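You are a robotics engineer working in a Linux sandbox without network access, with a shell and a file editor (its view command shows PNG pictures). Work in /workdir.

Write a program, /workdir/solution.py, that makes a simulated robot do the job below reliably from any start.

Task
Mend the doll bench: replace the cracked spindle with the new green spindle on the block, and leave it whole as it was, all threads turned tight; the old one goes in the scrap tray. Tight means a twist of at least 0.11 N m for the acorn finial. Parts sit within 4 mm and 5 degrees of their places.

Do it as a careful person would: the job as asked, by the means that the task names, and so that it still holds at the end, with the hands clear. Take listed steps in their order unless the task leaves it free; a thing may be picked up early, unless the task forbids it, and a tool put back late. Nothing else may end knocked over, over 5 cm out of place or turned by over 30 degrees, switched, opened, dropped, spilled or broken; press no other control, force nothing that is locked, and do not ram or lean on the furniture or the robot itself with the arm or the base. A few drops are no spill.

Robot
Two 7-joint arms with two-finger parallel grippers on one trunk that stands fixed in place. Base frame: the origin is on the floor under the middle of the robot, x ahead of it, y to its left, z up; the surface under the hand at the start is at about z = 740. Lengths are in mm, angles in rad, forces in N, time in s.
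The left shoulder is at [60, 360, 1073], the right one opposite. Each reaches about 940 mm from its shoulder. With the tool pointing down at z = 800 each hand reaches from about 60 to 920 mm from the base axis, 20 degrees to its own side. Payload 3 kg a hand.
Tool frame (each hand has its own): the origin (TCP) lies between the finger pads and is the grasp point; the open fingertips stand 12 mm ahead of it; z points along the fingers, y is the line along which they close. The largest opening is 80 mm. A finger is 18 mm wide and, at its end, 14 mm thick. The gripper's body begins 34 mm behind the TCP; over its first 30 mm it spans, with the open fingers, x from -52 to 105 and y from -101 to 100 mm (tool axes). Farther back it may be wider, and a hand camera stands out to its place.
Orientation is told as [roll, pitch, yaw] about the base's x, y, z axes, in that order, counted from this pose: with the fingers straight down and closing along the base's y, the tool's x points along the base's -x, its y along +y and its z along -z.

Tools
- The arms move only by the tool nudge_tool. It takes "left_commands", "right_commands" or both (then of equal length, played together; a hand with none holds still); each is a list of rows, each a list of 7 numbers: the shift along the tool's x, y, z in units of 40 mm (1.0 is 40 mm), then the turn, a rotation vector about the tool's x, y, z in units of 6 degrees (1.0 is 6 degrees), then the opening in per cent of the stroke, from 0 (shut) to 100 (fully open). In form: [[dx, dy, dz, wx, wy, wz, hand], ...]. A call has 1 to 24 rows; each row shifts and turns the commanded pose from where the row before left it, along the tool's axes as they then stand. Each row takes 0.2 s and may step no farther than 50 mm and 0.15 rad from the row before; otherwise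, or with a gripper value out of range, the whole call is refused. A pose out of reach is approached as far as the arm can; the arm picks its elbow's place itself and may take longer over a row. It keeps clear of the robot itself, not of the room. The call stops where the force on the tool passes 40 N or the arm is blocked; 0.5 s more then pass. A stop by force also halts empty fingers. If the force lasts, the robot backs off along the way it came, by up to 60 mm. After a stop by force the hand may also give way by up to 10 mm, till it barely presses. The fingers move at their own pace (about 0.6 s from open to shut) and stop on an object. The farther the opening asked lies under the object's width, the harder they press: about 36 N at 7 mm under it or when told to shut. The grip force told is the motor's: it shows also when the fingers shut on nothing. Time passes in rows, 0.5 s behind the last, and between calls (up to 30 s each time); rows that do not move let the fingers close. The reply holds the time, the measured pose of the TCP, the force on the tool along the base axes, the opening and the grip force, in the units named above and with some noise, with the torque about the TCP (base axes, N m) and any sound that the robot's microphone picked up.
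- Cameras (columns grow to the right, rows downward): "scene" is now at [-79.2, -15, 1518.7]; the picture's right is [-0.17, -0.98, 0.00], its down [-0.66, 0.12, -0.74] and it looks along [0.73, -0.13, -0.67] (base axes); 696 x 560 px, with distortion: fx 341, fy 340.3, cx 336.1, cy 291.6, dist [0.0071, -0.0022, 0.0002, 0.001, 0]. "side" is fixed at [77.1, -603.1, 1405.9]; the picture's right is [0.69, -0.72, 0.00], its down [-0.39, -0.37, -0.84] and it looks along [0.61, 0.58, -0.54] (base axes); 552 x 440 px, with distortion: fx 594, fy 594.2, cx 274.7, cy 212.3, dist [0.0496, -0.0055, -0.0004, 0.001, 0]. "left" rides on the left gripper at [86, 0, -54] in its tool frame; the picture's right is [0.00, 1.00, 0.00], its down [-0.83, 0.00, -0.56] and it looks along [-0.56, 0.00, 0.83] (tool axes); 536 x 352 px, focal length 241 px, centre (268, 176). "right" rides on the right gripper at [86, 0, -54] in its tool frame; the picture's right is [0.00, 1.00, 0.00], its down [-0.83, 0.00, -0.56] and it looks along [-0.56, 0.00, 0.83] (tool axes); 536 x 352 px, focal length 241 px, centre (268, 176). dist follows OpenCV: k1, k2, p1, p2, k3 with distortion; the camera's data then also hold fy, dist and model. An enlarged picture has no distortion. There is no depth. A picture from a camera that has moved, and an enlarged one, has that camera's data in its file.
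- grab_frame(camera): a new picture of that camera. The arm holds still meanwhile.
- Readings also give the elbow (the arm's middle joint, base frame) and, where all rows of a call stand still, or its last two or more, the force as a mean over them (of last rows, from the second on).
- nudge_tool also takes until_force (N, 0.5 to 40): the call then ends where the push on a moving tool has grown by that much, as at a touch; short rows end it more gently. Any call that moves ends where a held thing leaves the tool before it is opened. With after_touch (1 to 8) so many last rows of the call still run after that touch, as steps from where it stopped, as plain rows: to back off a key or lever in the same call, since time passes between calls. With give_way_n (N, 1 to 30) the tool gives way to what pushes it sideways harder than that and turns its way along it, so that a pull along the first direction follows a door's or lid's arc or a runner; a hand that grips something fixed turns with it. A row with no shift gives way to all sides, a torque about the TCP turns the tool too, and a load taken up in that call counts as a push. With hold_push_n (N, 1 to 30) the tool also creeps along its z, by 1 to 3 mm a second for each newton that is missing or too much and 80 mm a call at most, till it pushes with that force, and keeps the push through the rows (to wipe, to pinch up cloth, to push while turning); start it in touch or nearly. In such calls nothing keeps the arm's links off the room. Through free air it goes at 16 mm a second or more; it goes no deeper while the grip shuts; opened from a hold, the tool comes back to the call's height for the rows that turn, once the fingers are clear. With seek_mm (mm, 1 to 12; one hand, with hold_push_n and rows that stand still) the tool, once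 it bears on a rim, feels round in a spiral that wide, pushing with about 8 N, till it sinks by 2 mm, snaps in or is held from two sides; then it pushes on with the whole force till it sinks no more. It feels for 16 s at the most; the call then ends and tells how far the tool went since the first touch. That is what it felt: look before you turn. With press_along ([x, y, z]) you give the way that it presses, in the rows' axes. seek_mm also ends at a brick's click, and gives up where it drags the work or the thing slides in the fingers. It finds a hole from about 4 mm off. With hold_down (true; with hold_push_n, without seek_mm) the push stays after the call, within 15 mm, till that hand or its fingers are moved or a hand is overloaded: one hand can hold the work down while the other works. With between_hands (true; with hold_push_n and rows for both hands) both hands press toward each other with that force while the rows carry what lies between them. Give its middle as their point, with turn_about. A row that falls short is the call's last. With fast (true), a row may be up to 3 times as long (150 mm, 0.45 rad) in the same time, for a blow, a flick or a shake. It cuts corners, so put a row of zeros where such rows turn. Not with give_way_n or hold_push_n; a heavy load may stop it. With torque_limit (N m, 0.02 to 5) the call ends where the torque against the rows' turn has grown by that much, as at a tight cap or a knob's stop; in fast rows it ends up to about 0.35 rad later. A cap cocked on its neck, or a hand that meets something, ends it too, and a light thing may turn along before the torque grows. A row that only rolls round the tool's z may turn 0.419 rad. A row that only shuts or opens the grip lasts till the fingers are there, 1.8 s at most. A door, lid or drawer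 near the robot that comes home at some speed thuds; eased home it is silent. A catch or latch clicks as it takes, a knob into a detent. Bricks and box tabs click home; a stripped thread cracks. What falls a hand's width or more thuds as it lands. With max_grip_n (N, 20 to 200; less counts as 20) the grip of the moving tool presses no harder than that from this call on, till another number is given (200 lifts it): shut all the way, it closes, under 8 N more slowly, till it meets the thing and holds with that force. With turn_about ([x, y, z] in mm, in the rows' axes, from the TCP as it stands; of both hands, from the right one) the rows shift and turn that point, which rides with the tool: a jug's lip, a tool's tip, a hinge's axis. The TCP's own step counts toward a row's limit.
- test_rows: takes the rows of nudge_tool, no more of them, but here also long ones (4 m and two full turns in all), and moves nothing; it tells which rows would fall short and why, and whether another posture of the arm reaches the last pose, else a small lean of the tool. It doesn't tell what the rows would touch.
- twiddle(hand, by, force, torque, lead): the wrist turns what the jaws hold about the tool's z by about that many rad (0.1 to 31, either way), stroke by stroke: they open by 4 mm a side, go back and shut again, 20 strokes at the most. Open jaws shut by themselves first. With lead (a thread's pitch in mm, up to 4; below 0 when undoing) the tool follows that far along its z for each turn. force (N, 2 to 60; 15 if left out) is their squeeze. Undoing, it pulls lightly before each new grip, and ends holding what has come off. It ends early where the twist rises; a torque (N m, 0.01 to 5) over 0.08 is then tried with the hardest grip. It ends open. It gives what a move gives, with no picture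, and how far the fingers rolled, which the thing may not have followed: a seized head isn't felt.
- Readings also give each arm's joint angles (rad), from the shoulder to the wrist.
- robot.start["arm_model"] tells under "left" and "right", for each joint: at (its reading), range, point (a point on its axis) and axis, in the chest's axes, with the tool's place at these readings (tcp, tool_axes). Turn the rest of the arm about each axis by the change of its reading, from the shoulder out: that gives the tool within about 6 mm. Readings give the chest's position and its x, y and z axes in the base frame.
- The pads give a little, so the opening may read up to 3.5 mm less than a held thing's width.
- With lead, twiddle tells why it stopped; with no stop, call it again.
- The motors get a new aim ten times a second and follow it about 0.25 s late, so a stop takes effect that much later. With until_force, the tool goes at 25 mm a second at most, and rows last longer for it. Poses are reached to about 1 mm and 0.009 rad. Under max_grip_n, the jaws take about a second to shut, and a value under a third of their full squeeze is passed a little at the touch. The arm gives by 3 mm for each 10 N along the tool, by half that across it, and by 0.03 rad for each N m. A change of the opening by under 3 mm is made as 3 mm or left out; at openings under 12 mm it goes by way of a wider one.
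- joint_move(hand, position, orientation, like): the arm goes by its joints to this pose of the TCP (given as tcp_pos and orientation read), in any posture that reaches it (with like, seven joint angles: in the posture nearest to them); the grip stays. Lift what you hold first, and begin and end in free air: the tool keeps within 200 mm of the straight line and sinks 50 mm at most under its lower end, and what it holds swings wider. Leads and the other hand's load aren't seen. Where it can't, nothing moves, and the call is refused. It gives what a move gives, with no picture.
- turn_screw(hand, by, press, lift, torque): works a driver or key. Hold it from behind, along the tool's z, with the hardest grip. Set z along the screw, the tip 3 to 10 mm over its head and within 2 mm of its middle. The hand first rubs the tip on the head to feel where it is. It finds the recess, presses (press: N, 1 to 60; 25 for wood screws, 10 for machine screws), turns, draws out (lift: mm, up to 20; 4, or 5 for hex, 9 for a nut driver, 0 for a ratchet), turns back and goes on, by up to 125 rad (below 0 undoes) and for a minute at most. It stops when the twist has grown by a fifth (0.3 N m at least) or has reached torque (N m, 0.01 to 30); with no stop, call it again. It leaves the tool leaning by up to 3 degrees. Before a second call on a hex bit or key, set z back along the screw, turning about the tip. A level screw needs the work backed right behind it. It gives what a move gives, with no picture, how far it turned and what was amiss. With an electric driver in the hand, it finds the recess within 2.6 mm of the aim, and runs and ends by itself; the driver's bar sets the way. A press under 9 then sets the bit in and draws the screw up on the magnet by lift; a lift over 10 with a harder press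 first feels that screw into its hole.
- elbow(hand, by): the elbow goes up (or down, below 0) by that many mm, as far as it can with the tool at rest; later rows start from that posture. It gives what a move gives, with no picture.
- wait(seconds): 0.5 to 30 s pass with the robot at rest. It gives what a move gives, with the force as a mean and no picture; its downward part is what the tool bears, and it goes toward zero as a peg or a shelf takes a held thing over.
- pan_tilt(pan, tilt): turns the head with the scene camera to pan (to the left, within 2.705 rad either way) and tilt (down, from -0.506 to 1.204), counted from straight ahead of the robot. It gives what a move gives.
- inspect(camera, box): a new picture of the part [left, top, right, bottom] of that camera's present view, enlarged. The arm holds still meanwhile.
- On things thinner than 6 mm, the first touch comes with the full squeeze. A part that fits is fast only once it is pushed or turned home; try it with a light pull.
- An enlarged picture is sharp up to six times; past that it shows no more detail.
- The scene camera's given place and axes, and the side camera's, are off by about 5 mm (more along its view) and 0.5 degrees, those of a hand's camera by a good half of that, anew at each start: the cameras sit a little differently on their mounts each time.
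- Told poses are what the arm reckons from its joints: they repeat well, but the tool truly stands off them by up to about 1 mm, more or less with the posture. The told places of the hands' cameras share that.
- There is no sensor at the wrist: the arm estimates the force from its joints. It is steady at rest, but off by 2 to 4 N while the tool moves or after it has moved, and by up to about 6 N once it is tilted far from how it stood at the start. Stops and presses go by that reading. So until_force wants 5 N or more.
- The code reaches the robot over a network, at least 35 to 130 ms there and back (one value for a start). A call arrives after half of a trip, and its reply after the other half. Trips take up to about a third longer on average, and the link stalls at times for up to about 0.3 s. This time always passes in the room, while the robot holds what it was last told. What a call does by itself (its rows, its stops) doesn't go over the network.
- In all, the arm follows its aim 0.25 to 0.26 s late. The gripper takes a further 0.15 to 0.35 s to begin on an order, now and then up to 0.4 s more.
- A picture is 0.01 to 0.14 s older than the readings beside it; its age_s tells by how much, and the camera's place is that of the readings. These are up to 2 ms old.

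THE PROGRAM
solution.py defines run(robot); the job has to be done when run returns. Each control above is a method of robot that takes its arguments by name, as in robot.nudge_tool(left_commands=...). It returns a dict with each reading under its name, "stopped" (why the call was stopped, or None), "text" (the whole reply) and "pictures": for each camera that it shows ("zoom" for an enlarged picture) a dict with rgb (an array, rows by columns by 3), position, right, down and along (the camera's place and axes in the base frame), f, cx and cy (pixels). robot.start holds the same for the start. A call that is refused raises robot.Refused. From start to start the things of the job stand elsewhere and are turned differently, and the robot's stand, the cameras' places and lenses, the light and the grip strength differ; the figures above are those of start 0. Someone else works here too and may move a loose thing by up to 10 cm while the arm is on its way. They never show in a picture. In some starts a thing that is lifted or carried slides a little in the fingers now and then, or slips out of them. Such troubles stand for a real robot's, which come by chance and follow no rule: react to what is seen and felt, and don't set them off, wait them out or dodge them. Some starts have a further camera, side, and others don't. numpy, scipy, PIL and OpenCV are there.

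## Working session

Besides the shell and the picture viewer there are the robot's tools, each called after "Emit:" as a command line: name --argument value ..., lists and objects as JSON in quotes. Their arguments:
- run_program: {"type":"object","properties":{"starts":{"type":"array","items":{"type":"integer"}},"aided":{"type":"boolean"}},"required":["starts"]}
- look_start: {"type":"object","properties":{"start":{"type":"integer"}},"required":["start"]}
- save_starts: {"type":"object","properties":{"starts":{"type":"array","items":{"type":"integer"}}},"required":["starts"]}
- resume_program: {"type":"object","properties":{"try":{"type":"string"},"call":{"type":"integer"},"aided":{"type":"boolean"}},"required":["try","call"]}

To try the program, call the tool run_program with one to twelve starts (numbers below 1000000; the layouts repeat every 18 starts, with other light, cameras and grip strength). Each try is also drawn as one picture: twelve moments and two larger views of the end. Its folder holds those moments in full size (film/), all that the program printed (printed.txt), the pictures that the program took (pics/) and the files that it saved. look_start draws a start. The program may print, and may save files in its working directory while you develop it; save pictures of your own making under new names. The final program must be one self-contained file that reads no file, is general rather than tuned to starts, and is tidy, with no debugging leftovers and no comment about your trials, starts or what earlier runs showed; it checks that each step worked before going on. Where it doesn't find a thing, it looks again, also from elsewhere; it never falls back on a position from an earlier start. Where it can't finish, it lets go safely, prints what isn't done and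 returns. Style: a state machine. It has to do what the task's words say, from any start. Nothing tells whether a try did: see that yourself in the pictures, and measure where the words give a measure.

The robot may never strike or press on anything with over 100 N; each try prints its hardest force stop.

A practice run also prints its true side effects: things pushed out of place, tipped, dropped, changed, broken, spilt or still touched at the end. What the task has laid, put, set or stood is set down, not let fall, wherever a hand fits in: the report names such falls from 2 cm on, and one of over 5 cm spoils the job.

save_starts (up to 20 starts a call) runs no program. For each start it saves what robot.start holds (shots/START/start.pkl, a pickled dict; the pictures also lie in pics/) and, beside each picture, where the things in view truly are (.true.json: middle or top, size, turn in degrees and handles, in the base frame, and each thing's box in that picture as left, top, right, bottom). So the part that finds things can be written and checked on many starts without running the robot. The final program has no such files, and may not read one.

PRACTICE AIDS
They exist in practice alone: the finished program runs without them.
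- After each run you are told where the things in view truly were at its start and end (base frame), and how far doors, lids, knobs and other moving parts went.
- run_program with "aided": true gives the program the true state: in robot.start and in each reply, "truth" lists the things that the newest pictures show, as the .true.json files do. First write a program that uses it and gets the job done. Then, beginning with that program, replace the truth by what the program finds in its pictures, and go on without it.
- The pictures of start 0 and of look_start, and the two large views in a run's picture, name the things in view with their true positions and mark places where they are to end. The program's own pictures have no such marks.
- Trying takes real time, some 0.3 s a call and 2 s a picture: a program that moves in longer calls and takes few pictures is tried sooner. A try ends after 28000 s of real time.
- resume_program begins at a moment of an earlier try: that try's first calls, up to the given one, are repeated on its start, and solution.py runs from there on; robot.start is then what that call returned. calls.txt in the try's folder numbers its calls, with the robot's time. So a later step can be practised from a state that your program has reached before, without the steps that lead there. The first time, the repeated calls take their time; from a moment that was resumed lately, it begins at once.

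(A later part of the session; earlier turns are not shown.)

```bash
cd /workdir; cat dev/src/p5_room.py; cat dev/debug.py dev/build.py dev/vt.py
```

```text
# -------------------------------------------------------------- the things and their room

class Thing:
    """Something on the table: its shape, and its pose as it was last seen or left."""

    def __init__(self, name, shape):
        self.name, self.shape, self.pose = name, shape, None
        self.boxes, self.skin = bounds(shape), skin(shape)

    def solids(self):
        return placed(self.shape, self.pose)

    def distance(self, points):
        local = apply(np.linalg.inv(self.pose), points)
        squares = np.full(local.shape[:-1], np.inf)
        for low, high in self.boxes:
            outside = np.maximum(np.maximum(low - local, local - high), 0)
            squares = np.minimum(squares, np.einsum("...i,...i", outside, outside))
        return np.sqrt(squares)


class Part(Thing):
    """A piece of the bench, with its seat there and the way it is gripped."""

    def __init__(self, name, shape, seat, grip_z, width, clear):
        super().__init__(name, shape)
        self.seat = pose(seat)      # its pose in the bench's frame
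        self.grip_z = grip_z        # of the grasp point above its foot
        self.width = width          # what the jaws read on it
        self.clear = clear          # the lift that frees it from the bench
        self.round = np.ptp(self.boxes[..., 0]) < 50
        self.fitted = True
        self.proud = 0.0            # how far it stands above its seat while fitted

    def on_bench(self):
        return raised(self.seat, self.proud)

    def grasps(self):
        """Tool poses on the upright part, in its own frame."""
        return [tool_pose(UP * self.grip_z, a * DEG) for a in range(0, 360, 10 if self.round else 180)]


class Bench(Thing):
    """The bench's frame, which carries the fitted parts with it."""

    MIDDLE = np.array([0.0, -32.5, 0.0])

    def __init__(self, parts):
        super().__init__("bench", FRAME)
        self.parts = parts

    def members(self):
        return [self] + [part for part in self.parts if part.fitted]

    def whole(self):
        return FRAME + [solid for part in self.members()[1:]
                        for solid in placed(part.shape, part.on_bench())]

    def settle(self, where):
        self.pose = where
        for part in self.members()[1:]:
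            part.pose = where @ part.on_bench()


class Room:
    """Tells how much clearance poses of a hand leave, and finds ways between them."""

    def __init__(self, hands, things):
        self.hands, self.things, self.map = hands, things, None

    def standing(self, skip=()):
        held = [hand.load for hand in self.hands]
        return [t for t in self.things if t.pose is not None and t not in held and t not in skip]

    def solids(self, skip=()):
        return [solid for thing in self.standing(skip) for solid in thing.solids()]

    def distance(self, points, skip=()):
        result = self.map.distance(points) if self.map else np.full(points.shape[:-1], 500.0)
        for thing in self.standing(skip):
            result = np.minimum(result, thing.distance(points))
        return result

    def clearance(self, hand, goals, opening=None, touch=(), skip=(), slack=0.12, alone=False):
        """For each goal the least gap to anything; far below 0 where it is out of easy reach.

        Fingers and load may meet the things in touch; those in skip count for nothing.
        """
        goals = np.array(goals)
        joints, slacks = hand.arm.solve(goals)
        middles, radii = hand.balls(joints, goals, opening)
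        body, fingers = slice(0, -6), slice(-6, None)
        gaps = [self.distance(middles[:, body], skip) - radii[body],
                middles[:, body, 2] - radii[body] - TABLE_Z + 5,
                self.distance(middles[:, fingers], [*skip, *touch]) - radii[fingers]]
        if hand.load:
            points = apply(hand.grip, hand.load.skin) @ goals[:, :3, :3].transpose(0, 2, 1)
            points += goals[:, None, :3, 3]
            gaps.append(self.distance(points, [*skip, *touch]))
            middles = np.concatenate([middles, points[:, ::3]], 1)
            radii = np.concatenate([radii, np.zeros(points[:, ::3].shape[1])])
        for other in self.hands:
            if other is not hand and not alone:
                gaps += [np.linalg.norm(middles - middle, axis=2) - radii - radius
                         for middle, radius in zip(*other.balls_now())]
        return np.where(slacks > slack, np.hstack(gaps).min(1), 100 * slacks - 200)

    def roomiest(self, hand, goals, above=40, **options):
        """The index of the goal with the most room, there and above it, and little turning."""
        room = np.minimum(self.clearance(hand, goals, **options),
                          self.clearance(hand, [raised(goal, above) for goal in goals], **options))
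        now = hand.arm.unwound_yaw(hand.aim)
        turning = np.array([abs(hand.arm.unwound_yaw(goal) - now) for goal in goals])
        best = int(np.argmax(np.minimum(room, 25) - 1.5 * turning))
        if room[best] < -2:
            raise Setback(f"the {hand.name} hand has no room at {goals[best][:3, 3].round()}")
        return best

    def travel(self, hand, goal, opening=None):
        """Moves the hand by the shortest clear way: straight, or level at some height."""
        start = hand.aim
        low, high = sorted((start[2, 3], goal[2, 3]))
        heights = [high, low] + [z for z in np.arange(low + 30, 1200, 40) if z < high]
        heights += list(np.arange(high + 30, 1200, 40))
        ways = [[start, goal]] + [[start, at_height(start, z), at_height(goal, z), goal] for z in heights]
        best, most = None, -np.inf
        for way in ways:
            legs = [hand.arm.between(a, b, 15, 0.15) for a, b in zip(way, way[1:])]
            room = self.clearance(hand, [start] + sum(legs, []), opening, slack=0.03)
            wanted = np.full(len(room), 22.0)
            for end, spot in ((0, start), (-1, goal)):
                away = np.linalg.norm([where[:2, 3] - spot[:2, 3] for where in [start] + sum(legs, [])], axis=1)
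                wanted = np.minimum(wanted, room[end] - 3 + 0.5 * away)
            lack = (room - wanted).min()
            if lack > most:
                best, most = way, lack
            if lack >= 0:
                break
        if most < -20:
            raise Setback(f"the {hand.name} hand has no clear way to {goal[:3, 3].round()}")
        path = []
        for a, b in zip(best, best[1:]):
            if max(gap(a, b)) > 0.01 or b is goal:
                path += path[-1:] + hand.arm.between(a, b, 42, 0.14)
        hand.go(path, opening)


# ---- development wrapper
import pickle, time, traceback, base64, zlib
LOG=open('log.txt','w')
_print=print
def print(*a):
    line=' '.join(str(x) for x in a).replace('\n',' ')
    LOG.write(line+'\n'); LOG.flush()
    if line.startswith(('Trying','The bench','Not done','ERR')): _print(line)
np.set_printoptions(suppress=True,precision=2,linewidth=200)
DBG={'n':0,'truth':{}, 'pics':0}
def truth_bench():
    th=DBG.get('last') or []
    s=[t for t in th if t['name']=='doll bench seat']
    if not s: return None
    s=s[0]; T=pose(s['centre'])@turn('z',s['yaw']*DEG)@pose((0,32.5,-101))
    A=[(0,-32.5)];B=[s['centre'][:2]]
    for t in th:
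        if 'centre' not in t or t is s: continue
        l=apply(np.linalg.inv(T),t['centre'])
        if abs(l[1])<3 and 110<l[2]<216 and t['tilt']<2:
            xs=np.array([-88,-51,-17,0,17,51,88]); x=xs[np.argmin(abs(xs-l[0]))]
            if abs(x-l[0])<2.5 and ('spindle' not in t['name'] or 'rail' in t['name'] or abs(l[2]-117)<2): A.append((x,0));B.append(t['centre'][:2])
    A=np.array(A,float);B=np.array(B,float); a=A-A.mean(0); b=B-B.mean(0)
    num=(a[:,0]*b[:,1]-a[:,1]*b[:,0]).sum()+57.3**2*np.sin(s['yaw']*DEG); den=(a*b).sum()+57.3**2*np.cos(s['yaw']*DEG)
    R=turn('z',np.arctan2(num,den))
    return pose((*(B.mean(0)-R[:2,:2]@A.mean(0)),740))@R
def short(t): return f"{t['name'][:12]} {[int(x) for x in t['centre']]} {t['yaw']:.0f}/{t['tilt']}".replace(', ',',')
_call=Hand.call
def call(self,control,**k):
    r=_call(self,control,**k); DBG['n']+=1
    if r.get('truth') and control in('grab_frame','inspect'): DBG['last']=r['truth']
    if control not in('grab_frame','inspect'):
        L=self.readings;h=self.name
        extra=[l[:150] for l in r['text'].split('\n') if not l.startswith(('left_','right_','chest','head','time_s','right joints','left joints','stopped'))]
        rows=k.get(h+'_commands',[])
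        print(f"  {DBG['n']} {control[:5]} {h[0]} t{L['time_s']:.0f} n{len(rows)} {L[h+'_tcp_pos']} y{yaw_of(self.pose)/DEG:.1f} t{tilt_of(self.pose)/DEG:.1f} F{L[h+'_wrist_force']} Tz{L[h+'_wrist_torque'][2]} w{L[h+'_gripper_width']} g{L[h+'_finger_force']} q{np.round(L[h+'_joint angles'],2).tolist()} {r['stopped'] or ''} {extra or ''}".replace(', ',','))
    return r
Hand.call=call
_view=Job.view_of
def view_of(self,picture,hand,at):
    v=_view(self,picture,hand,at); DBG['pics']+=1
    v.n=DBG['n']
    rec=dict(picture=dict(picture,rgb=cv2.imencode('.png',picture['rgb'])[1]),hand=hand and hand.name,at=at,truth=DBG.get('last'),error=v.camera.error.copy(),masked=np.packbits(v.masked>0),
        tool=hand and hand.pose,width=hand and hand.width,load=hand and hand.load and self.room.things.index(hand.load),grip=hand and hand.grip,
        things=[(t.name,t.pose,getattr(t,'fitted',None),getattr(t,'proud',0),getattr(t,'seat',None)) for t in self.room.things])
    pickle.dump(rec,open(f"v{DBG['n']:04d}.pkl",'wb'))
    print(f"  {DBG['n']} view {hand and hand.name}")
    return v
Job.view_of=view_of
_fit=fit
def fit(shape,start,views,play,others=(),reach=12,calibrate=()):
    r=_fit(shape,start,views,play,others,reach,calibrate); DBG['fit']=r; return r
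_track=Job.track
def track(self,thing,views,*a,**k):
    before=thing.pose; ok=_track(self,thing,views,*a,**k); r=DBG['fit']
    d=np.linalg.inv(before)@thing.pose
    msg=f"    track {thing.name} ok={ok} s{r.support:.2f} n{r.count} at {thing.pose[:3,3]} moved {d[:3,3]} {heading(d[:3,0])/DEG:.2f}"
    if thing is self.bench:
        T=truth_bench()
        if T is not None: e=np.linalg.inv(T)@thing.pose; msg+=f" ERR {e[:2,3]} {heading(e[:3,0])/DEG:.2f}"
    elif DBG.get('last'):
        c=apply(thing.pose,(thing.boxes[:,0].min(0)+thing.boxes[:,1].max(0))/2)
        t=min((t for t in DBG['last'] if 'centre' in t),key=lambda t:np.linalg.norm(c-t['centre']),default=None)
        if t: msg+=f" ERR {c-t['centre']} {short(t)}"
    print(msg); return ok
Job.track=track
_grip=Job.check_grip
def check_grip(self,hand,view,*a,**k):
    g=hand.grip; part=hand.load; out=_grip(self,hand,view,*a,**k); r=DBG['fit']; d=hand.grip@np.linalg.inv(g)
    msg=f"    grip {part.name} s{r.support:.2f} n{r.count} shift {d[:3,3]} turn {Rotation.from_matrix(d[:3,:3]).as_rotvec(degrees=True)}"
    if DBG.get('last'):
        c=apply(hand.pose@hand.grip,(part.boxes[:,0].min(0)+part.boxes[:,1].max(0))/2)
        t=min((t for t in DBG['last'] if 'centre' in t),key=lambda t:np.linalg.norm(c-t['centre']),default=None)
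        if t: msg+=f" ERR(tool) {hand.pose[:3,:3].T@(c-t['centre'])} {short(t)}"
    print(msg); return out
Job.check_grip=check_grip
def dump(job):
    r=job.hands[0].robot; v=job.views; job.views=[]; rd=job.hands[0].readings
    for h in job.hands: h.robot=None; h.readings=None
    def plain(o):
        if isinstance(o,(Job,Hand,Arm,Camera,Thing,Room,TableMap)):
            if id(o) in memo: return ('ref',memo[id(o)])
            memo[id(o)]=len(memo); n=memo[id(o)]
            return ('obj',n,type(o).__name__,{k:plain(x) for k,x in o.__dict__.items() if k not in('distances','shape','boxes','skin')})
        if isinstance(o,State): return ('state',o.name)
        if isinstance(o,list): return ('list',[plain(x) for x in o])
        return ('val',o)
    memo={}
    data=plain(job)
    for h in job.hands: h.robot=r; h.readings=rd
    job.views=v
    return zlib.compress(pickle.dumps(data))
def load(blob,robot):
    memo={}
    def build(d):
        if d[0]=='ref': return memo[d[1]]
        if d[0]=='state': return State[d[1]]
        if d[0]=='list': return [build(x) for x in d[1]]
        if d[0]=='val': return d[1]
        o=object.__new__(globals()[d[2]]); memo[d[1]]=o
        for k,x in d[3].items(): setattr(o,k,build(x))
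        if isinstance(o,Thing):
            o.shape={'bench':FRAME,'tray':TRAY,'block':STAND,'rail':RAIL,'crest board':CREST,'finial':ACORN}.get(o.name,SPINDLE); o.boxes,o.skin=bounds(o.shape),skin(o.shape)
        if isinstance(o,TableMap):
            o.distances=(ndimage.distance_transform_edt(np.arange(o.SHAPE[2])*o.CELL>=o.heights[...,None])-0.5)*o.CELL
        return o
    job=build(pickle.loads(zlib.decompress(blob)))
    rd=dict(robot.start) if robot else {}
    for h in job.hands: h.robot=robot; h.readings=rd
    return job
def wrap(name):
    f=getattr(Job,name)
    def g(self):
        print(f"== {name} after call {DBG['n']} t={self.worker.readings['time_s']} cpu={time.process_time():.0f}")
        open(f"s{DBG['n']:04d}.bin",'wb').write(dump(self))
        if name==STOP_AT: raise KeyboardInterrupt
        return f(self)
    setattr(Job,name,g)
for st in State:
    if st is not State.DONE: wrap(st.name.lower())
def run(robot):
    try:
        if RESUME:
            job=load(base64.b64decode(RESUME[1]),robot); DBG['n']=RESUME[0]
            fresh=Job.__new__(Job)
        else: job=Job(robot)
        if EXPERIMENT: EXPERIMENT(job)
        else: job.run()
    except KeyboardInterrupt: pass
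    except Exception:
        print('ERR',traceback.format_exc()[-900:])
"""build.py [final] [stop=state] [resume=run:call] [exp=file]"""
import sys,glob,base64
src=''.join(open(f).read() for f in sorted(glob.glob('/workdir/dev/src/p*.py')))
a=dict((x.split('=')+[''])[:2] for x in sys.argv[1:])
if 'final' not in a:
    src+='\nSTOP_AT=%r\nRESUME=None\nEXPERIMENT=None\n'%a.get('stop')
    if 'resume' in a:
        run,n=a['resume'].split(':'); src+='RESUME=(%d,%r)\n'%(int(n),base64.b64encode(open(f'/workdir/runs/{run}/s{int(n):04d}.bin','rb').read()).decode())
    src+=open('/workdir/dev/debug.py').read()
    if 'exp' in a: src+=open(a['exp']).read()
open('/workdir/solution.py','w').write(src)
compile(src,'solution.py','exec')
import sys,pickle,json,glob,time
import numpy as np,cv2
np.set_printoptions(suppress=True,precision=2,linewidth=170)
import os
src=''.join(open(f).read() for f in sorted(glob.glob('/workdir/dev/src/p*.py')))
exec(compile(src,'sol','exec'),globals())
def whole(acorns=True,crest=True,rail=True,skip=None):
    s=list(FRAME)
    for x in SPINDLE_XS:
        if x!=skip: s+=placed(SPINDLE,pose((x,0,SPINDLE_Z)))
    if rail: s+=placed(RAIL,pose((0,0,RAIL_Z)))
    if crest: s+=placed(CREST,pose((0,0,CREST_Z)))
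    if acorns:
        for x in POST_XS: s+=placed(ACORN,pose((x,0,ACORN_Z)))
    return s
def overlay(view,rgb,solids,others=(),s=2):
    im=cv2.resize(np.ascontiguousarray(rgb[...,::-1]),None,fx=s,fy=s,interpolation=cv2.INTER_CUBIC)
    m=cv2.resize(view.masked,None,fx=s,fy=s,interpolation=cv2.INTER_NEAREST)
    cs,_=cv2.findContours(m,cv2.RETR_LIST,cv2.CHAIN_APPROX_NONE); cv2.drawContours(im,cs,-1,(255,255,0),1)
    if solids:
        p,n,c=view.outline(solids,list(others)); px=view.pixels(p)
        miss,w=view.edges(px,n,c,3)
        for q,mi,wi in zip(px,miss,w):
            cv2.circle(im,tuple(np.rint(((q+0.5)*s-0.5)*8).astype(int)),8,(255,0,255) if wi>0.5 and abs(mi)<1.5 else (0,0,255),-1,cv2.LINE_AA,3)
    return im
def grid(ims,cols):
    h=max(i.shape[0] for i in ims); w=max(i.shape[1] for i in ims)
    ims=[np.pad(i,((0,h-i.shape[0]),(0,w-i.shape[1]),(0,0))) for i in ims]
    while len(ims)%cols: ims.append(ims[0]*0)
    return np.vstack([np.hstack(ims[i:i+cols]) for i in range(0,len(ims),cols)])
def tpose(t,off=(0,0,0)):
    return pose(t['centre'])@turn('z',t['yaw']*DEG)@pose(off)
def shot_truth(s):
    th={}
    for f in glob.glob(f'/workdir/shots/{s}/pics/*.true.json'):
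        for t in json.load(open(f))['things']:
            if 'centre' in t: th[(t['name'],tuple(t['centre']))]=t
    return list(th.values())
def xyyaw(T): return np.array([T[0,3],T[1,3],heading(T[:3,0])/DEG])
```

```bash
cd /workdir; cat dev/src/p6_job.py
```

```text
# ------------------------------------------------------------------------------- the job

class State(enum.Enum):
    SURVEY = "find the bench"
    STUDY = "find the crack, the new spindle and the tray"
    TURN_BENCH = "turn the bench to suit both hands"
    TAKE_APART = "take off the finials, the crest board and the rail"
    PULL = "pull out the cracked spindle"
    SCRAP = "lay the cracked spindle in the tray"
    BUILD = "fit the new spindle, the rail, the crest board and the finials"
    TIGHTEN = "tighten the finials"
    TURN_BACK = "stand the bench as it stood"
    CHECK = "check the work"
    DONE = "done"


HOLD_TILT = -60 * DEG
HOLD_FORCE = 28
FOUND = 0.55            # the share of an outline that has to be seen to believe a fit
IN_HAND = (3, 0.7, 3, 0.01, 0.1, 0.01)
LYING = pose((SPINDLE_LENGTH / 2, 0, 6)) @ turn("y", -np.pi / 2)    # the spindle's foot points along x
ALL_SPOTS = np.mgrid[330:1050:6, -750:750:6].reshape(2, -1).T.astype(float)


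class Job:
    def __init__(self, robot):
        readings = dict(robot.start)
        self.hands = [Hand(robot, name, readings) for name in ("left", "right")]
        self.holder, self.worker = self.hands
        self.head_camera = Camera()
        self.spindles = [Part("spindle", SPINDLE, (x, 0, SPINDLE_Z), 89, 9.8, 22) for x in SPINDLE_XS]
        self.new = Part("new spindle", SPINDLE, (0, 0, SPINDLE_Z), 89, 9.8, 22)
        self.new.fitted = False
        self.rail = Part("rail", RAIL, (0, 0, RAIL_Z), 14, 21.0, 48)
        self.crest = Part("crest board", CREST, (0, 0, CREST_Z), 25, 16.9, 36)
        self.acorns = [Part("finial", ACORN, (x, 0, ACORN_Z), 16, 23.1, 20) for x in POST_XS]
        parts = [*self.spindles, self.new, self.rail, self.crest, *self.acorns]
        self.bench = Bench(parts)
        self.tray, self.stand = Thing("tray", TRAY), Thing("block", STAND)
        self.room = Room(self.hands, [self.bench, self.tray, self.stand, *parts])
        self.views = []
        self.cracked = None
        self.first_pose = None      # of the bench
        self.holding = False
        self.state = State.SURVEY

    def run(self):
        setbacks = 0
        while self.state is not State.DONE:
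            try:
                self.state = getattr(self, self.state.name.lower())()
            except Setback as setback:
                print(f"Trying to {self.state.value}: {setback}.")
                setbacks += 1
                if setbacks > 6:
                    return
                self.back_off()
        print("The bench is mended.")

    def back_off(self):
        hand = self.worker
        hand.aim = hand.pose
        if not hand.load:
            hand.open(min(max(hand.width + 8, 30), 80))
        hand.reach(raised(hand.aim, 50), 10)

    # ---- looking

    def look(self, hand=None, at=None):
        """A view from a hand's camera or the head's; arms beyond the point looked at stay unmasked."""
        name = hand.name if hand else "scene"
        picture = (hand or self.worker).call("grab_frame", camera=name)["pictures"][name]
        return self.view_of(picture, hand, at)

    def view_of(self, picture, hand, at):
        solids = placed(finger_solids(hand.width), hand.pose) if hand else []
        depth = np.inf if at is None else np.linalg.norm(at - picture["position"])
        for other in self.hands:
            if other is not hand:
                solids += [Solid(middle + radius * BALL_CORNERS, HIDDEN)
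                           for middle, radius in zip(*other.balls_now())
                           if np.linalg.norm(middle - picture["position"]) < depth]
        return View(hand.camera if hand else self.head_camera, picture, solids)

    def background(self, *skip):
        """The solids of all other things, held ones too."""
        held = [solid for hand in self.hands if hand.load and hand.load not in skip
                for solid in placed(hand.load.shape, hand.pose @ hand.grip)]
        return self.room.solids(skip) + held

    def overview(self, round_number=0):
        """Views from both hands and the head, from other places in each round."""
        x, y, z = ((520, 250, 1200), (640, 190, 1150), (430, 350, 1230))[round_number % 3]
        hands = [hand for hand in self.hands if not (self.holding and hand is self.holder)]
        for hand in hands:
            self.room.travel(hand, tool_pose((x, hand.side * y, z), 0), None if hand.load else 80)
        return [self.look(hand) for hand in hands] + [self.look()]

    def track(self, thing, views, reach=20):
        """Fits a thing near where it was; tells whether it is there."""
        if thing is self.bench:
            shape, skip = self.bench.whole(), self.bench.members()
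        else:
            shape, skip = thing.shape, [thing]
        upright = pose((*thing.pose[:2, 3], TABLE_Z)) @ turn("z", heading(thing.pose[:3, 1]) - np.pi / 2)
        rest = np.linalg.inv(upright) @ thing.pose
        play = ROUND_ON_TABLE if getattr(thing, "round", False) and rest[2, 2] > 0.9 else ON_TABLE
        result = fit(placed(shape, rest), upright, views, play, self.background(*skip), reach)
        if result.support < FOUND or result.count < 25:
            return False
        if thing is self.bench:
            self.bench.settle(result.pose)
        else:
            thing.pose = result.pose @ rest
        return True

    def search_bench(self, views):
        whole = self.bench.whole()
        result = find(whole, [np.eye(4)], views, ALL_SPOTS, self.background(*self.bench.members()))
        if result.support > 0.45:
            self.bench.settle(result.pose)
        return result.support > 0.45

    def search_stand(self, views):
        shape = STAND + placed(SPINDLE, IN_STAND)
        result = find(shape, [np.eye(4)], views, ALL_SPOTS, self.background(self.stand, self.new), 6)
        if result.support > 0.45:
            self.stand.pose, self.new.pose = result.pose, result.pose @ IN_STAND
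        return result.support > 0.45

    def search_tray(self, views):
        result = find(TRAY, [np.eye(4)], views, ALL_SPOTS, self.background(self.tray, self.cracked))
        if result.support > 0.45:
            self.tray.pose = result.pose
        return result.support > 0.45

    def refind(self, thing, hand):
        """Sees where a thing is now, from here or else from farther off; tells how far it moved."""
        before = thing.pose
        view = self.look(hand, thing.pose[:3, 3] + UP * (150 if thing is self.bench else 0))
        if hand.load:
            self.check_grip(hand, view)
        if not self.track(thing, [view]):
            raise Setback(f"the {thing.name} isn't where it was")
        shift, angle = gap(before, thing.pose)
        return shift + 100 * angle

    def check_grip(self, hand, view):
        """Sees how the held part sits between the fingers."""
        part = hand.load
        result = fit(placed(part.shape, hand.grip), hand.pose, [view], IN_HAND, self.background(part), 12)
        if result.support > 0.4:
            hand.grip = np.linalg.inv(hand.pose) @ result.pose @ hand.grip

    def lookout(self, side, distance, height):
        """A clear pose of the worker whose camera sees the bench from that side of it, or None."""
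        yaw = heading(self.bench.pose[:3, 0]) + side + np.pi
        place = self.bench.pose[:3, 3] - distance * level(yaw) + UP * height
        homeward = level(heading(self.worker.arm.shoulder - place))
        goals = [tool_pose(place + homeward * back, yaw) for back in range(0, 121, 20)]
        room = self.room.clearance(self.worker, goals, 60, slack=0.25)
        return next((goal for goal, free in zip(goals, room) if free > 20), None)

    def crack_marks(self, view):
        """For each spindle, the share of its near side that isn't green."""
        marks = []
        for spindle in self.spindles:
            facing = heading(view.pose[:3, 3] - spindle.pose[:3, 3])
            points = [spindle.pose[:3, 3] + 5.5 * level(facing + a) + UP * z
                      for a in np.linspace(-0.7, 0.7, 9) for z in np.linspace(46, 78, 33)]
            marks.append(np.mean(1 - view.lookup(view.match[GREEN], view.project(points), 1)))
        return np.array(marks)

    def find_crack(self):
        hand = self.worker
        corners = apply(self.bench.pose, [(x, y, z) for x in (-110, 110) for y in (-15, 15) for z in (70, 220)])
        for side in (-90, 90, -60, -120, 60, 120):
            goal = self.lookout(side * DEG, 110, 265)
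            if goal is None:
                continue
            self.room.travel(hand, goal)
            pixels = np.clip(self.look(hand).project(corners), 0, self.views[-1].size - 1)
            box = [int(x) for x in (*pixels.min(0), *pixels.max(0))]
            view = self.view_of(hand.call("inspect", camera=hand.name, box=box)["pictures"]["zoom"], hand, None)
            if not self.track(self.bench, [view]):
                raise Setback("the bench isn't where it was")
            marks = self.crack_marks(view)
            print("marks", marks.round(2))
            if marks.max() > 0.1 + 2 * np.sort(marks)[-2]:
                return self.spindles[int(marks.argmax())]
        raise Setback("no spindle shows a crack")

    # ---- holding the bench

    def hold_poses(self, bench):
        """The holder's way onto the seat of a bench in this pose: back and high, back, over it."""
        x = self.cracked.seat[0, 3]
        x -= 17 * np.sign(x)
        return [bench @ tool_pose((x, y, SEAT_Z + z), np.pi / 2, HOLD_TILT)
                for y, z in ((-130, 130), (-90, 30), (-27, 30), (-27, 15.5))]

    def hold(self):
        hand = self.holder
        if self.holding and hand.read("wrist_force")[2] > HOLD_FORCE - 12:
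            return
        if not self.holding:
            self.room.travel(hand, self.hold_poses(self.bench.pose)[0], 24)
            self.refind(self.bench, self.worker)
            high, back, over, on = self.hold_poses(self.bench.pose)
            hand.move(back, 30)
            hand.move(over, 15)
            self.holding = True
            hand.reach(on, 4)
        hand.push(HOLD_FORCE, hold_down=True)
        height = hand.pose[2, 3] - self.hold_poses(self.bench.pose)[-1][2, 3]
        if hand.read("wrist_force")[2] < HOLD_FORCE - 12 or abs(height) > 5:
            self.let_go()
            raise Setback("the holder doesn't bear on the seat")

    def let_go(self):
        if self.holding:
            self.holding = False
            hand = self.holder
            hand.aim = hand.pose
            hand.reach(raised(hand.aim, 18), 5)
            high, back = self.hold_poses(self.bench.pose)[:2]
            hand.move(back, 20)
            hand.move(high, 30)
        self.rest(self.holder)

    def rest(self, hand):
        self.room.travel(hand, tool_pose((400, hand.side * 430, 1180), 0))

    # ---- moving the bench

    def bench_way(self, goal):
        """Poses of the bench on the clearest of a few ways to the goal, and the room it leaves."""
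        ends = [np.array([*apply(end, Bench.MIDDLE), heading(end[:3, 0])]) for end in (self.bench.pose, goal)]
        ends[1][3] = ends[0][3] + wrapped(ends[1][3] - ends[0][3])
        points = skin(self.bench.whole())
        best, most = None, -np.inf
        for shifted, turned in ((0.5, 0.5), (1, 0), (0, 1), (0.5, 0), (1, 0.5)):
            via = ends[0] + (ends[1] - ends[0]) * (shifted, shifted, 0, turned)
            way = []
            for a, b in ((ends[0], via), (via, ends[1])):
                count = int(max(np.linalg.norm(b[:3] - a[:3]) / 14, abs(b[3] - a[3]) / 0.08)) + 1
                way += [pose(row[:3]) @ turn("z", row[3]) @ pose(-Bench.MIDDLE)
                        for row in np.linspace(a, b, count + 1)[1:]]
            swept = np.array([apply(where, points) for where in [self.bench.pose] + way])
            room = np.minimum(self.room.distance(swept, self.bench.members()).min(1),
                              self.room.map.inland(swept[:, points[:, 2] < 5]).min(1))
            room = room.min() + max(0, 15 - room[0])
            if room > most + 3:
                best, most = way, room
            if room > 25:
                break
        return best, most

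    def work_pose(self):
        """The nearest pose of the bench at which both hands work with ease."""
        now, members = self.bench.pose, self.bench.members()
        middle = apply(now, Bench.MIDDLE)
        goals, costs = [], []
        for facing in (60, 70, 80, 90, 100):
            yaw = -self.holder.side * facing * DEG - np.pi / 2
            for shift in itertools.product(range(-260, 261, 20), range(-260, 261, 20), [0]):
                goals.append(pose(middle + shift) @ turn("z", yaw) @ pose(-Bench.MIDDLE))
                costs.append(np.linalg.norm(shift) + 40 * abs(wrapped(yaw - heading(now[:3, 0]))))
        goals, costs = np.array(goals), np.array(costs)

        def spread(points):
            return np.asarray(points) @ goals[:, :3, :3].transpose(0, 2, 1) + goals[:, None, :3, 3]

        def demand(values, least, wanted):
            nonlocal goals, costs
            costs = (costs + 200 * np.maximum(wanted - values, 0) / (wanted - least))[values > least]
            goals = goals[values > least]
            if not len(goals):
                raise Setback("there is no place to work on the bench")

        posts = [(x, 0, 250) for x in POST_XS]
        reach = np.linalg.norm((spread(posts) - self.worker.arm.shoulder)[..., :2], axis=2)
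        demand(np.minimum(770 - reach.max(1), reach.min(1) - 380), 0, 35)
        demand(self.room.map.inland(spread(self.bench.skin[self.bench.skin[:, 2] < 5])).min(1), 25, 50)
        demand(self.room.distance(spread(self.bench.skin), members).min(1), 12, 45)
        demand(self.room.map.distance(spread(posts)).min(1), 110, 140)
        demand(self.new.distance(spread([(x, 0, 100) for x in (-88, 0, 88)])).min(1), 70, 150)
        for step in self.hold_poses(np.eye(4))[1::2]:
            demand(self.holder.arm.solve(goals @ step)[1], 0.3, 0.55)
            demand(self.room.clearance(self.holder, goals @ step, 24, skip=members, alone=True), 5, 18)
        order = np.argsort(costs)[:60]
        goals, costs = goals[order], costs[order]
        demand(np.array([self.bench_way(goal)[1] for goal in goals]), 8, 22)
        best, least = None, np.inf
        for i in np.argsort(costs)[:25]:
            if costs[i] < least:
                self.bench.settle(goals[i])
                cost = costs[i] + 15 * max(0, 15 - self.scrap_plan(alone=True)[0])
                self.bench.settle(now)
                if cost < least:
                    best, least = goals[i], cost
        return best

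    def carry_bench(self, goal):
        """Lifts the bench a little by its crest board and stands it at the goal."""
        hand = self.worker
        for _ in range(3):
            shift, angle = gap(self.bench.pose, goal)
            if shift < 10 and angle < 4 * DEG:
                return
            grasps = [self.crest.seat @ grasp for grasp in self.crest.grasps()]
< truncated lines 314-360 >
...) @ hand.pose)[:3, 3] * (1, 0, 1)
        hand.load, hand.grip = part, np.linalg.inv(grasp @ pose(off))

    def release(self, hand, where):
        """Opens the hand on the held part, which is then at that pose, and rises."""
        hand.load.pose = where
        hand.open(hand.width + 14)
        hand.load = None
        hand.move(raised(hand.aim, 62), 15)

    def parking_goal(self, hand):
        """A tool pose that stands the held part on bare table, near by and out of the way."""
        part = hand.load
        spots = self.room.map.spots
        spots = spots[(np.rint(spots / 10) % 2 == 0).all(1)]
        spots = np.column_stack([spots, np.full(len(spots), TABLE_Z)])
        spots = spots[np.linalg.norm((spots - hand.arm.shoulder)[:, :2], axis=1) < 770]
        poses = np.array([pose(spot) for spot in spots])[:, None] @ np.array(
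            [turn("z", a * DEG) for a in range(0, 360, 30)])
        poses = poses.reshape(-1, 4, 4)
        feet = part.skin[part.skin[:, 2] < 5] @ poses[:, :3, :3].transpose(0, 2, 1) + poses[:, None, :3, 3]
        inland = self.room.map.inland(feet).min(1)
        poses, feet, inland = poses[inland > 30], feet[inland > 30], inland[inland > 30]
        apart = self.room.distance(feet).min(1)
        goals = poses @ np.linalg.inv(hand.grip)
        turning = abs(wrapped(np.arctan2(-goals[:, 0, 1], goals[:, 1, 1]) - yaw_of(hand.aim)))
        costs = np.linalg.norm((goals - hand.aim)[:, :2, 3], axis=1) + 25 * turning
        costs += 3 * np.maximum(90 - inland, 0) + 5 * np.maximum(45 - apart, 0)
        order = np.argsort(np.where(apart > 22, costs, np.inf))[:np.sum(apart > 22)]
        best, least = None, np.inf
        for first in range(0, len(order), 400):
            batch = order[first:first + 400]
            if costs[batch[0]] > least:
                break
            room = self.room.clearance(hand, goals[batch], part.width + 17, slack=0.3)
            totals = np.where(room > 6, costs[batch] + 15 * np.maximum(22 - room, 0), np.inf)
            if totals.min() < least:
                best, least = goals[batch[totals.argmin()]], totals.min()
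        if best is None:
            raise Setback(f"there is no place to put down the {part.name}")
        return best

    def park(self, hand):
        goal = self.parking_goal(hand)
        where = goal @ hand.grip
        self.room.travel(hand, raised(goal, 30))
        self.check_grip(hand, self.look(hand))
        goal = where @ np.linalg.inv(hand.grip)
        hand.reach(raised(goal, 8), 10)
        hand.reach(raised(goal, -0.7), 3)
        part = hand.load
        self.release(hand, where)
        self.refind(part, hand)

    # ---- the finials' threads

    def over_finial(self, acorn):
        grasps = [tool_pose(UP * 17, a) for a in (0, np.pi)]
        return acorn.pose @ np.eye(4), self.approach(self.worker, acorn, grasps, 33.6, slack=0.25)

    def wring(self, acorn, grasp, way, strokes):
        """Short strokes with a hard grip, low on a finial that is down on the crest board."""
        hand = self.worker
        start = hand.roll(self.bench.pose @ acorn.seat @ grasp, -way * 35 * DEG)[-1]
        hand.opening = 33.6
        self.lower_onto(hand, start)
        forth = [start @ turn("z", -way * a * DEG) for a in np.linspace(0, 70, 7)]
        for i in range(strokes):
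            hand.shut(38)
            if abs(hand.width - acorn.width) > 3:
                raise Setback(f"the jaws closed to {hand.width} mm on the finial")
            stop = hand.follow(forth[1:])
            hand.open(33.6)
            if stop:
                raise Setback(f"the stroke was stopped: {stop}")
            if i + 1 < strokes:
                hand.go(forth[-3::-2])

    def spin(self, acorn, way, turns):
        """Long strokes with a light grip, high enough for the fingers to pass over the arch."""
        hand = self.worker
        place = (self.bench.pose @ acorn.seat)[:3, 3] + 25 * UP
        hand.move(tool_pose(place, yaw_of(hand.aim)), 10, 30.4)
        ends = (hand.read("joint angles")[6] - hand.arm.limits[6] + (-0.25, 0.25)) * hand.arm.sign
        hand.go(hand.roll(hand.aim, way * min(way * ends)))
        start, stroke = hand.aim, np.ptp(ends)
        forth = hand.roll(start, way * stroke)
        for _ in range(int(np.ceil(turns * 2 * np.pi / stroke))):
            stop = hand.play([(where, 0.0) for where in [start, *forth, forth[-1]]], max_grip_n=20)
            if stop or abs(hand.width - acorn.width) > 3.5:
                raise Setback(f"the fingers lost the finial: {stop or hand.width}")
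            stop = hand.play([(where, 30.4) for where in [*forth[::-1], start]])
            if stop:
                raise Setback(f"the stroke was stopped: {stop}")
        middle = hand.arm.middle_yaw(place)
        along = middle + wrapped(2 * (heading(self.bench.pose[:3, 0]) - middle)) / 2
        hand.go(hand.roll(start, along - hand.arm.unwound_yaw(start)))
        hand.move(raised(hand.aim, 55), 25)

    # ---- the scrap

    def laying_options(self, middles, floor):
        """Ways to lay the spindle with its middle at one of these poses: first and last tool pose."""
        options = []
        for middle in middles:
            for side, tilt in ((1, 0), (1, 14), (1, 26), (-1, 0)):
                arc = [middle @ tool_pose((54 - 88 * np.sin(lean), 0, floor + 88 * np.cos(lean) + 4.4 * np.sin(lean)),
                                          np.pi * (side > 0), side * hand_tilt * DEG)
                       for lean, hand_tilt in zip(np.linspace(27, 81, 12) * DEG, np.linspace(27, tilt, 12))]
                options.append((middle, arc))
        return options

    def rate_layings(self, hand, options, alone, touch=()):
        ends = [self.room.clearance(hand, [arc[i] for _, arc in options], 24, touch,
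                                    [self.cracked], 0.2, alone) for i in (0, -1)]
        return np.minimum(*ends)

    def scrap_plan(self, alone):
        """The room, the hand and the way for laying the spindle in the tray."""
        outline = [(54, 0, 0), (-54, 0, 0), *itertools.product((-46, -22), (-28, 28), [0])]
        middles, margins = [], []
        for x, y, yaw in itertools.product((-14, 0, 14), (-14, 0, 14), range(0, 360, 20)):
            middle = pose((x, y, 0)) @ turn("z", yaw * DEG)
            margin = (np.array([77, 52]) - abs(apply(middle, outline)[:, :2])).min()
            if margin > 8:
                middles.append(self.tray.pose @ middle)
                margins += [margin] * 4
        options = self.laying_options(middles, TRAY_FLOOR)
        plans = []
        for hand, handicap in ((self.worker, 0), (self.holder, 7)):
            room = self.rate_layings(hand, options, alone, [self.tray])
            best = int(np.argmax(np.minimum(room, 18) + 0.4 * np.minimum(margins, 20)))
            plans.append((min(room[best], 18) - handicap, hand, options[best]))
            if room[best] >= 18 - 7:
                break
        return max(plans, key=lambda plan: plan[0])

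    def lay(self, hand, option):
        """Stands the hanging spindle on its foot, tips it over between the fingers and lets go."""
        middle, arc = option
        self.room.travel(hand, raised(arc[0], 45))
        hand.reach(raised(arc[0], 6), 12)
        stop = hand.follow([raised(arc[0], 2), *arc], max_grip_n=20)
        if stop:
            raise Setback(f"laying the spindle down was stopped: {stop}")
        self.release(hand, middle @ raised(LYING, arc[-1][2, 3] - TABLE_Z - 18))

    # ---- the states

    def survey(self):
        for round_number in range(3):
            self.views = self.overview(round_number)
            if self.search_bench(self.views):
                cameras = [view.camera for view in self.views]
                self.bench.settle(fit(self.bench.whole(), self.bench.pose, self.views, ON_TABLE,
                                      reach=5, calibrate=cameras).pose)
                if self.search_tray(self.views) & self.search_stand(self.views):
                    self.room.map = TableMap(self.views, self.room.solids())
                    self.worker, self.holder = sorted(self.hands, key=lambda h: -h.side * (
                        self.new.pose[1, 3] - self.tray.pose[1, 3]))
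                    return State.STUDY
        raise Setback("the bench, the tray or the new spindle isn't to be seen")

    def study(self):
        hand = self.worker
        self.rest(self.holder)
        goals = [self.lookout(side * DEG, 45, 310) for side in (0, 90, 180, 270)]
        goals = sorted((goal for goal in goals if goal is not None), key=hand.arm.unwound_yaw, reverse=True)
        for goal in goals:
            self.room.travel(hand, goal, 60)
            self.views.append(self.look(hand))
        cameras = [self.head_camera] + [hand.camera for hand in self.hands]
        result = fit(self.bench.whole(), self.bench.pose, self.views, ON_TABLE, calibrate=cameras)
        print("calibration", result.support, [camera.error.round(4) for camera in cameras])
        if result.support < 0.7:
            return State.SURVEY
        self.bench.settle(result.pose)
        if not (self.track(self.tray, self.views, 8) and self.track(self.new, self.views, 8)):
            return State.SURVEY
        self.room.map = TableMap(self.views, self.room.solids())
        self.cracked = self.find_crack()
        self.cracked.name = "cracked spindle"
        self.new.seat = self.cracked.seat
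        self.first_pose = self.bench.pose
        return State.TURN_BENCH

    def turn_bench(self):
        self.carry_bench(self.work_pose())
        return State.TAKE_APART

    def take_apart(self):
        hand = self.worker
        part = hand.load or next((p for p in [*self.acorns, self.crest, self.rail] if p.fitted), None)
        if part is None:
            return State.PULL
        if not hand.load:
            self.hold()
            if part in self.acorns:
                grasp = self.over_finial(part)[1]
                if not part.proud:
                    self.wring(part, grasp, 1, 1)
                    part.proud = THREAD_TURNS * THREAD_PITCH
                    self.spin(part, 1, THREAD_TURNS + 0.4)
                else:
                    self.spin(part, 1, 1.5)
                self.bench.settle(self.bench.pose)
            self.take(hand, part, [g for g in part.grasps() if abs(g[1, 1]) > 0.99])
            start = hand.aim
            hand.reach(raised(start, 5), 2)
            if hand.resting_force() < -9:
                hand.reach(start, 2)
                hand.load = None
                raise Setback(f"the {part.name} doesn't come off")
            part.fitted, part.proud = False, 0.0
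            hand.move(raised(start, part.clear), 5)
        self.park(hand)
        return State.TAKE_APART

    def pull(self):
        hand, part = self.worker, self.cracked
        self.hold()
        self.take(hand, part, opening=24)
        start = hand.aim
        hand.move(raised(start, 24), 2)
        part.fitted = False
        self.refind(self.bench, hand)
        hand.move(at_height(hand.aim, TABLE_Z + STUD_TOP + part.grip_z + 15), 20)
        self.let_go()
        return State.SCRAP

    def scrap(self):
        hand, part = self.worker, self.cracked
        room, layer, option = self.scrap_plan(alone=False)
        if layer is not hand or room < 0:
            raise Setback("the tray is out of reach")
        self.room.travel(hand, raised(option[1][0], 90))
        self.refind(self.tray, hand)
        self.lay(hand, self.scrap_plan(alone=False)[2])
        self.look(hand)
        return State.BUILD

    def build(self):
        hand = self.worker
        part = next((p for p in [self.new, self.rail, self.crest, *self.acorns[::-1]] if not p.fitted), None)
        if part is None:
            return State.TIGHTEN
        if not hand.load:
            self.take(hand, part)
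            hand.move(raised(hand.aim, 25), 5)
        proud = THREAD_TURNS * THREAD_PITCH if part in self.acorns else 0.0
        angles = range(0, 360, 10) if part is self.new else (0, 180) if part.round else (0,)
        seats = [raised(part.seat, proud) @ turn("z", a * DEG) for a in angles]

        def goal(seat):
            return self.bench.pose @ seat @ np.linalg.inv(hand.grip)

        seat = seats[self.room.roomiest(hand, [goal(seat) for seat in seats], opening=part.width + 14,
                                        touch=self.bench.members())]
        above = STUD_TOP + 28 - seat[2, 3]
        self.room.travel(hand, goal(pose((0, 40, above)) @ seat))
        self.refind(self.bench, hand)
        hand.move(goal(raised(seat, above)))
        hand.move(goal(raised(seat, part.clear - proud)))
        self.refind(self.bench, hand)
        hand.move(goal(raised(seat, part.clear - proud - 4)), 4)
        if part is self.new:
            hand.reach(goal(raised(seat, 9)), 2)
            for _ in range(3):
                hand.push(30)
        else:
            hand.reach(goal(raised(seat, -1)), 2.5)
        print(part.name, "height", hand.pose[2, 3] - goal(seat)[2, 3], hand.read("wrist_force"))
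        self.check_grip(hand, self.look(hand))
        print(part.name, "height", hand.pose[2, 3] - goal(seat)[2, 3])
        if part is self.new:
            hand.reach(hand.pose, 2)
        part.fitted, part.proud = True, proud
        self.release(hand, self.bench.pose @ seat)
        self.refind(self.bench, hand)
        self.measure([part])
        return State.BUILD

    def measure(self, parts):
        """How far the parts stand off their seats, seen from behind the bench."""
        hand = self.worker
        goal = self.lookout(np.pi / 2, 70, 255)
        if goal is None:
            return
        self.room.travel(hand, goal, 60)
        view = self.look(hand, apply(self.bench.pose, UP * 200))
        self.track(self.bench, [view])
        for part in parts:
            result = fit(part.shape, part.pose, [view], (0.3, 0.3, 8, 0, 0 if part.round else 0.1, 0),
                         self.background(part), 12)
            off = np.linalg.inv(self.bench.pose @ part.seat) @ result.pose
            print("measure", part.name, off[:3, 3].round(2), round(off[2, 0] / DEG, 2), round(result.support, 2), result.count)

    def tighten(self):
        self.hold()
        for acorn in self.acorns:
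            if acorn.proud:
                self.over_finial(acorn)
                self.spin(acorn, -1, THREAD_TURNS + 1.4)
                acorn.proud = 0.0
                self.bench.settle(self.bench.pose)
                self.wring(acorn, self.over_finial(acorn)[1], -1, 2)
                self.worker.move(raised(self.worker.aim, 62), 20)
        self.measure(self.acorns)
        self.let_go()
        return State.TURN_BACK

    def turn_back(self):
        self.carry_bench(self.first_pose)
        return State.CHECK

    def check(self):
        self.rest(self.worker)
        return State.DONE


def run(robot):
    Job(robot).run()
```

```bash
cd /workdir; sed -n 308,365p dev/src/p6_job.py
```

```text
        hand = self.worker
        for _ in range(3):
            shift, angle = gap(self.bench.pose, goal)
            if shift < 10 and angle < 4 * DEG:
                return
            grasps = [self.crest.seat @ grasp for grasp in self.crest.grasps()]
            way = self.bench_way(goal)[0]
            ease = [min(hand.arm.solve(np.array(way) @ grasp)[1].min(), 0.5) for grasp in grasps]
            grasp = self.crest.grasps()[int(np.argmax(ease))]
            self.approach(hand, self.crest, [grasp], 40)
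            way = self.bench_way(goal)[0]
            self.close_on(hand, self.crest, self.crest.pose @ grasp, 200)
            path = [where @ self.crest.seat @ grasp for where in [self.bench.pose] + way]
            hand.reach(raised(path[0], 6), 3)
            stop = hand.follow([raised(where, 6) for where in path])
            hand.reach(at_height(hand.aim, path[0][2, 3]), 3)
            self.bench.settle(at_height(hand.pose @ np.linalg.inv(self.crest.seat @ grasp), TABLE_Z))
            self.bench.settle(pose(self.bench.pose[:3, 3]) @ turn("z", heading(self.bench.pose[:3, 0])))
            hand.open(40)
            hand.move(raised(hand.aim, 75), 25)
            self.refind(self.bench, hand)
        raise Setback("the bench won't stand where it should")

    # ---- handling parts

    def approach(self, hand, part, grasps, opening, slack=0.12):
        """Brings the open hand over a part and sees it there; returns the best of the grasps."""
        for _ in range(4):
            goals = [part.pose @ grasp for grasp in grasps]
            grasp = grasps[self.room.roomiest(hand, goals, opening=opening, touch=[part], slack=slack)]
            self.room.travel(hand, raised(part.pose @ grasp, 62), opening)
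            if self.refind(self.bench if part.fitted else part, hand) < 8:
                return grasp
        raise Setback(f"the {part.name} keeps moving")

    def lower_onto(self, hand, goal):
        above = raised(goal, 30)
        hand.go(hand.arm.between(hand.aim, above, 20, 0.1) + hand.arm.between(above, goal, 8, 0.1))

    def close_on(self, hand, part, goal, force=200):
        self.lower_onto(hand, goal)
        hand.shut(force)
        if abs(hand.width - part.width) > 3:
            raise Setback(f"the jaws closed to {hand.width} mm on the {part.name}")

    def take(self, hand, part, grasps=None, opening=None):
        """Grips a part where it is."""
        grasp = self.approach(hand, part, grasps or part.grasps(), opening or part.width + 17)
        if part.round and part.pose[2, 2] > 0.9:
            part.pose, grasp = part.pose @ turn("z", yaw_of(grasp)), turn("z", -yaw_of(grasp)) @ grasp
        goal = part.pose @ grasp
        self.close_on(hand, part, goal)
        off = (np.linalg.inv(goal) @ hand.pose)[:3, 3] * (1, 0, 1)
        hand.load, hand.grip = part, np.linalg.inv(grasp @ pose(off))

    def release(self, hand, where):
        """Opens the hand on the held part, which is then at that pose, and rises."""
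        hand.load.pose = where
```

View /workdir/start0/pics/000_scene.png

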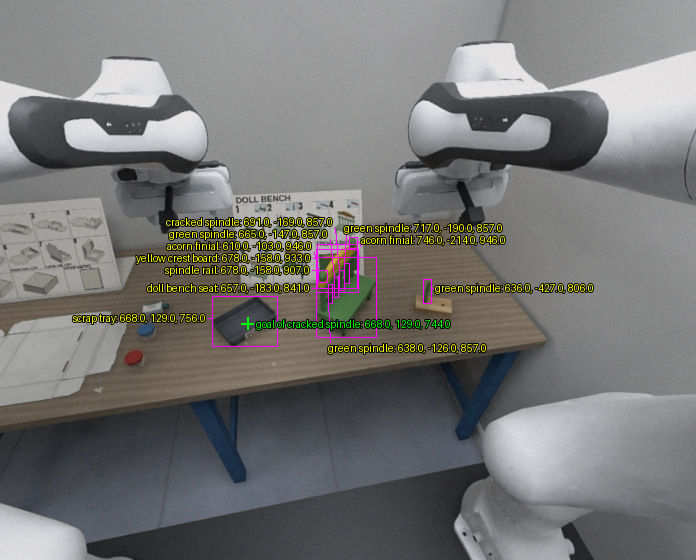

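```bash
cd /workdir; python3 dev/build.py stop=turn_bench
```

```text
(no output)
```

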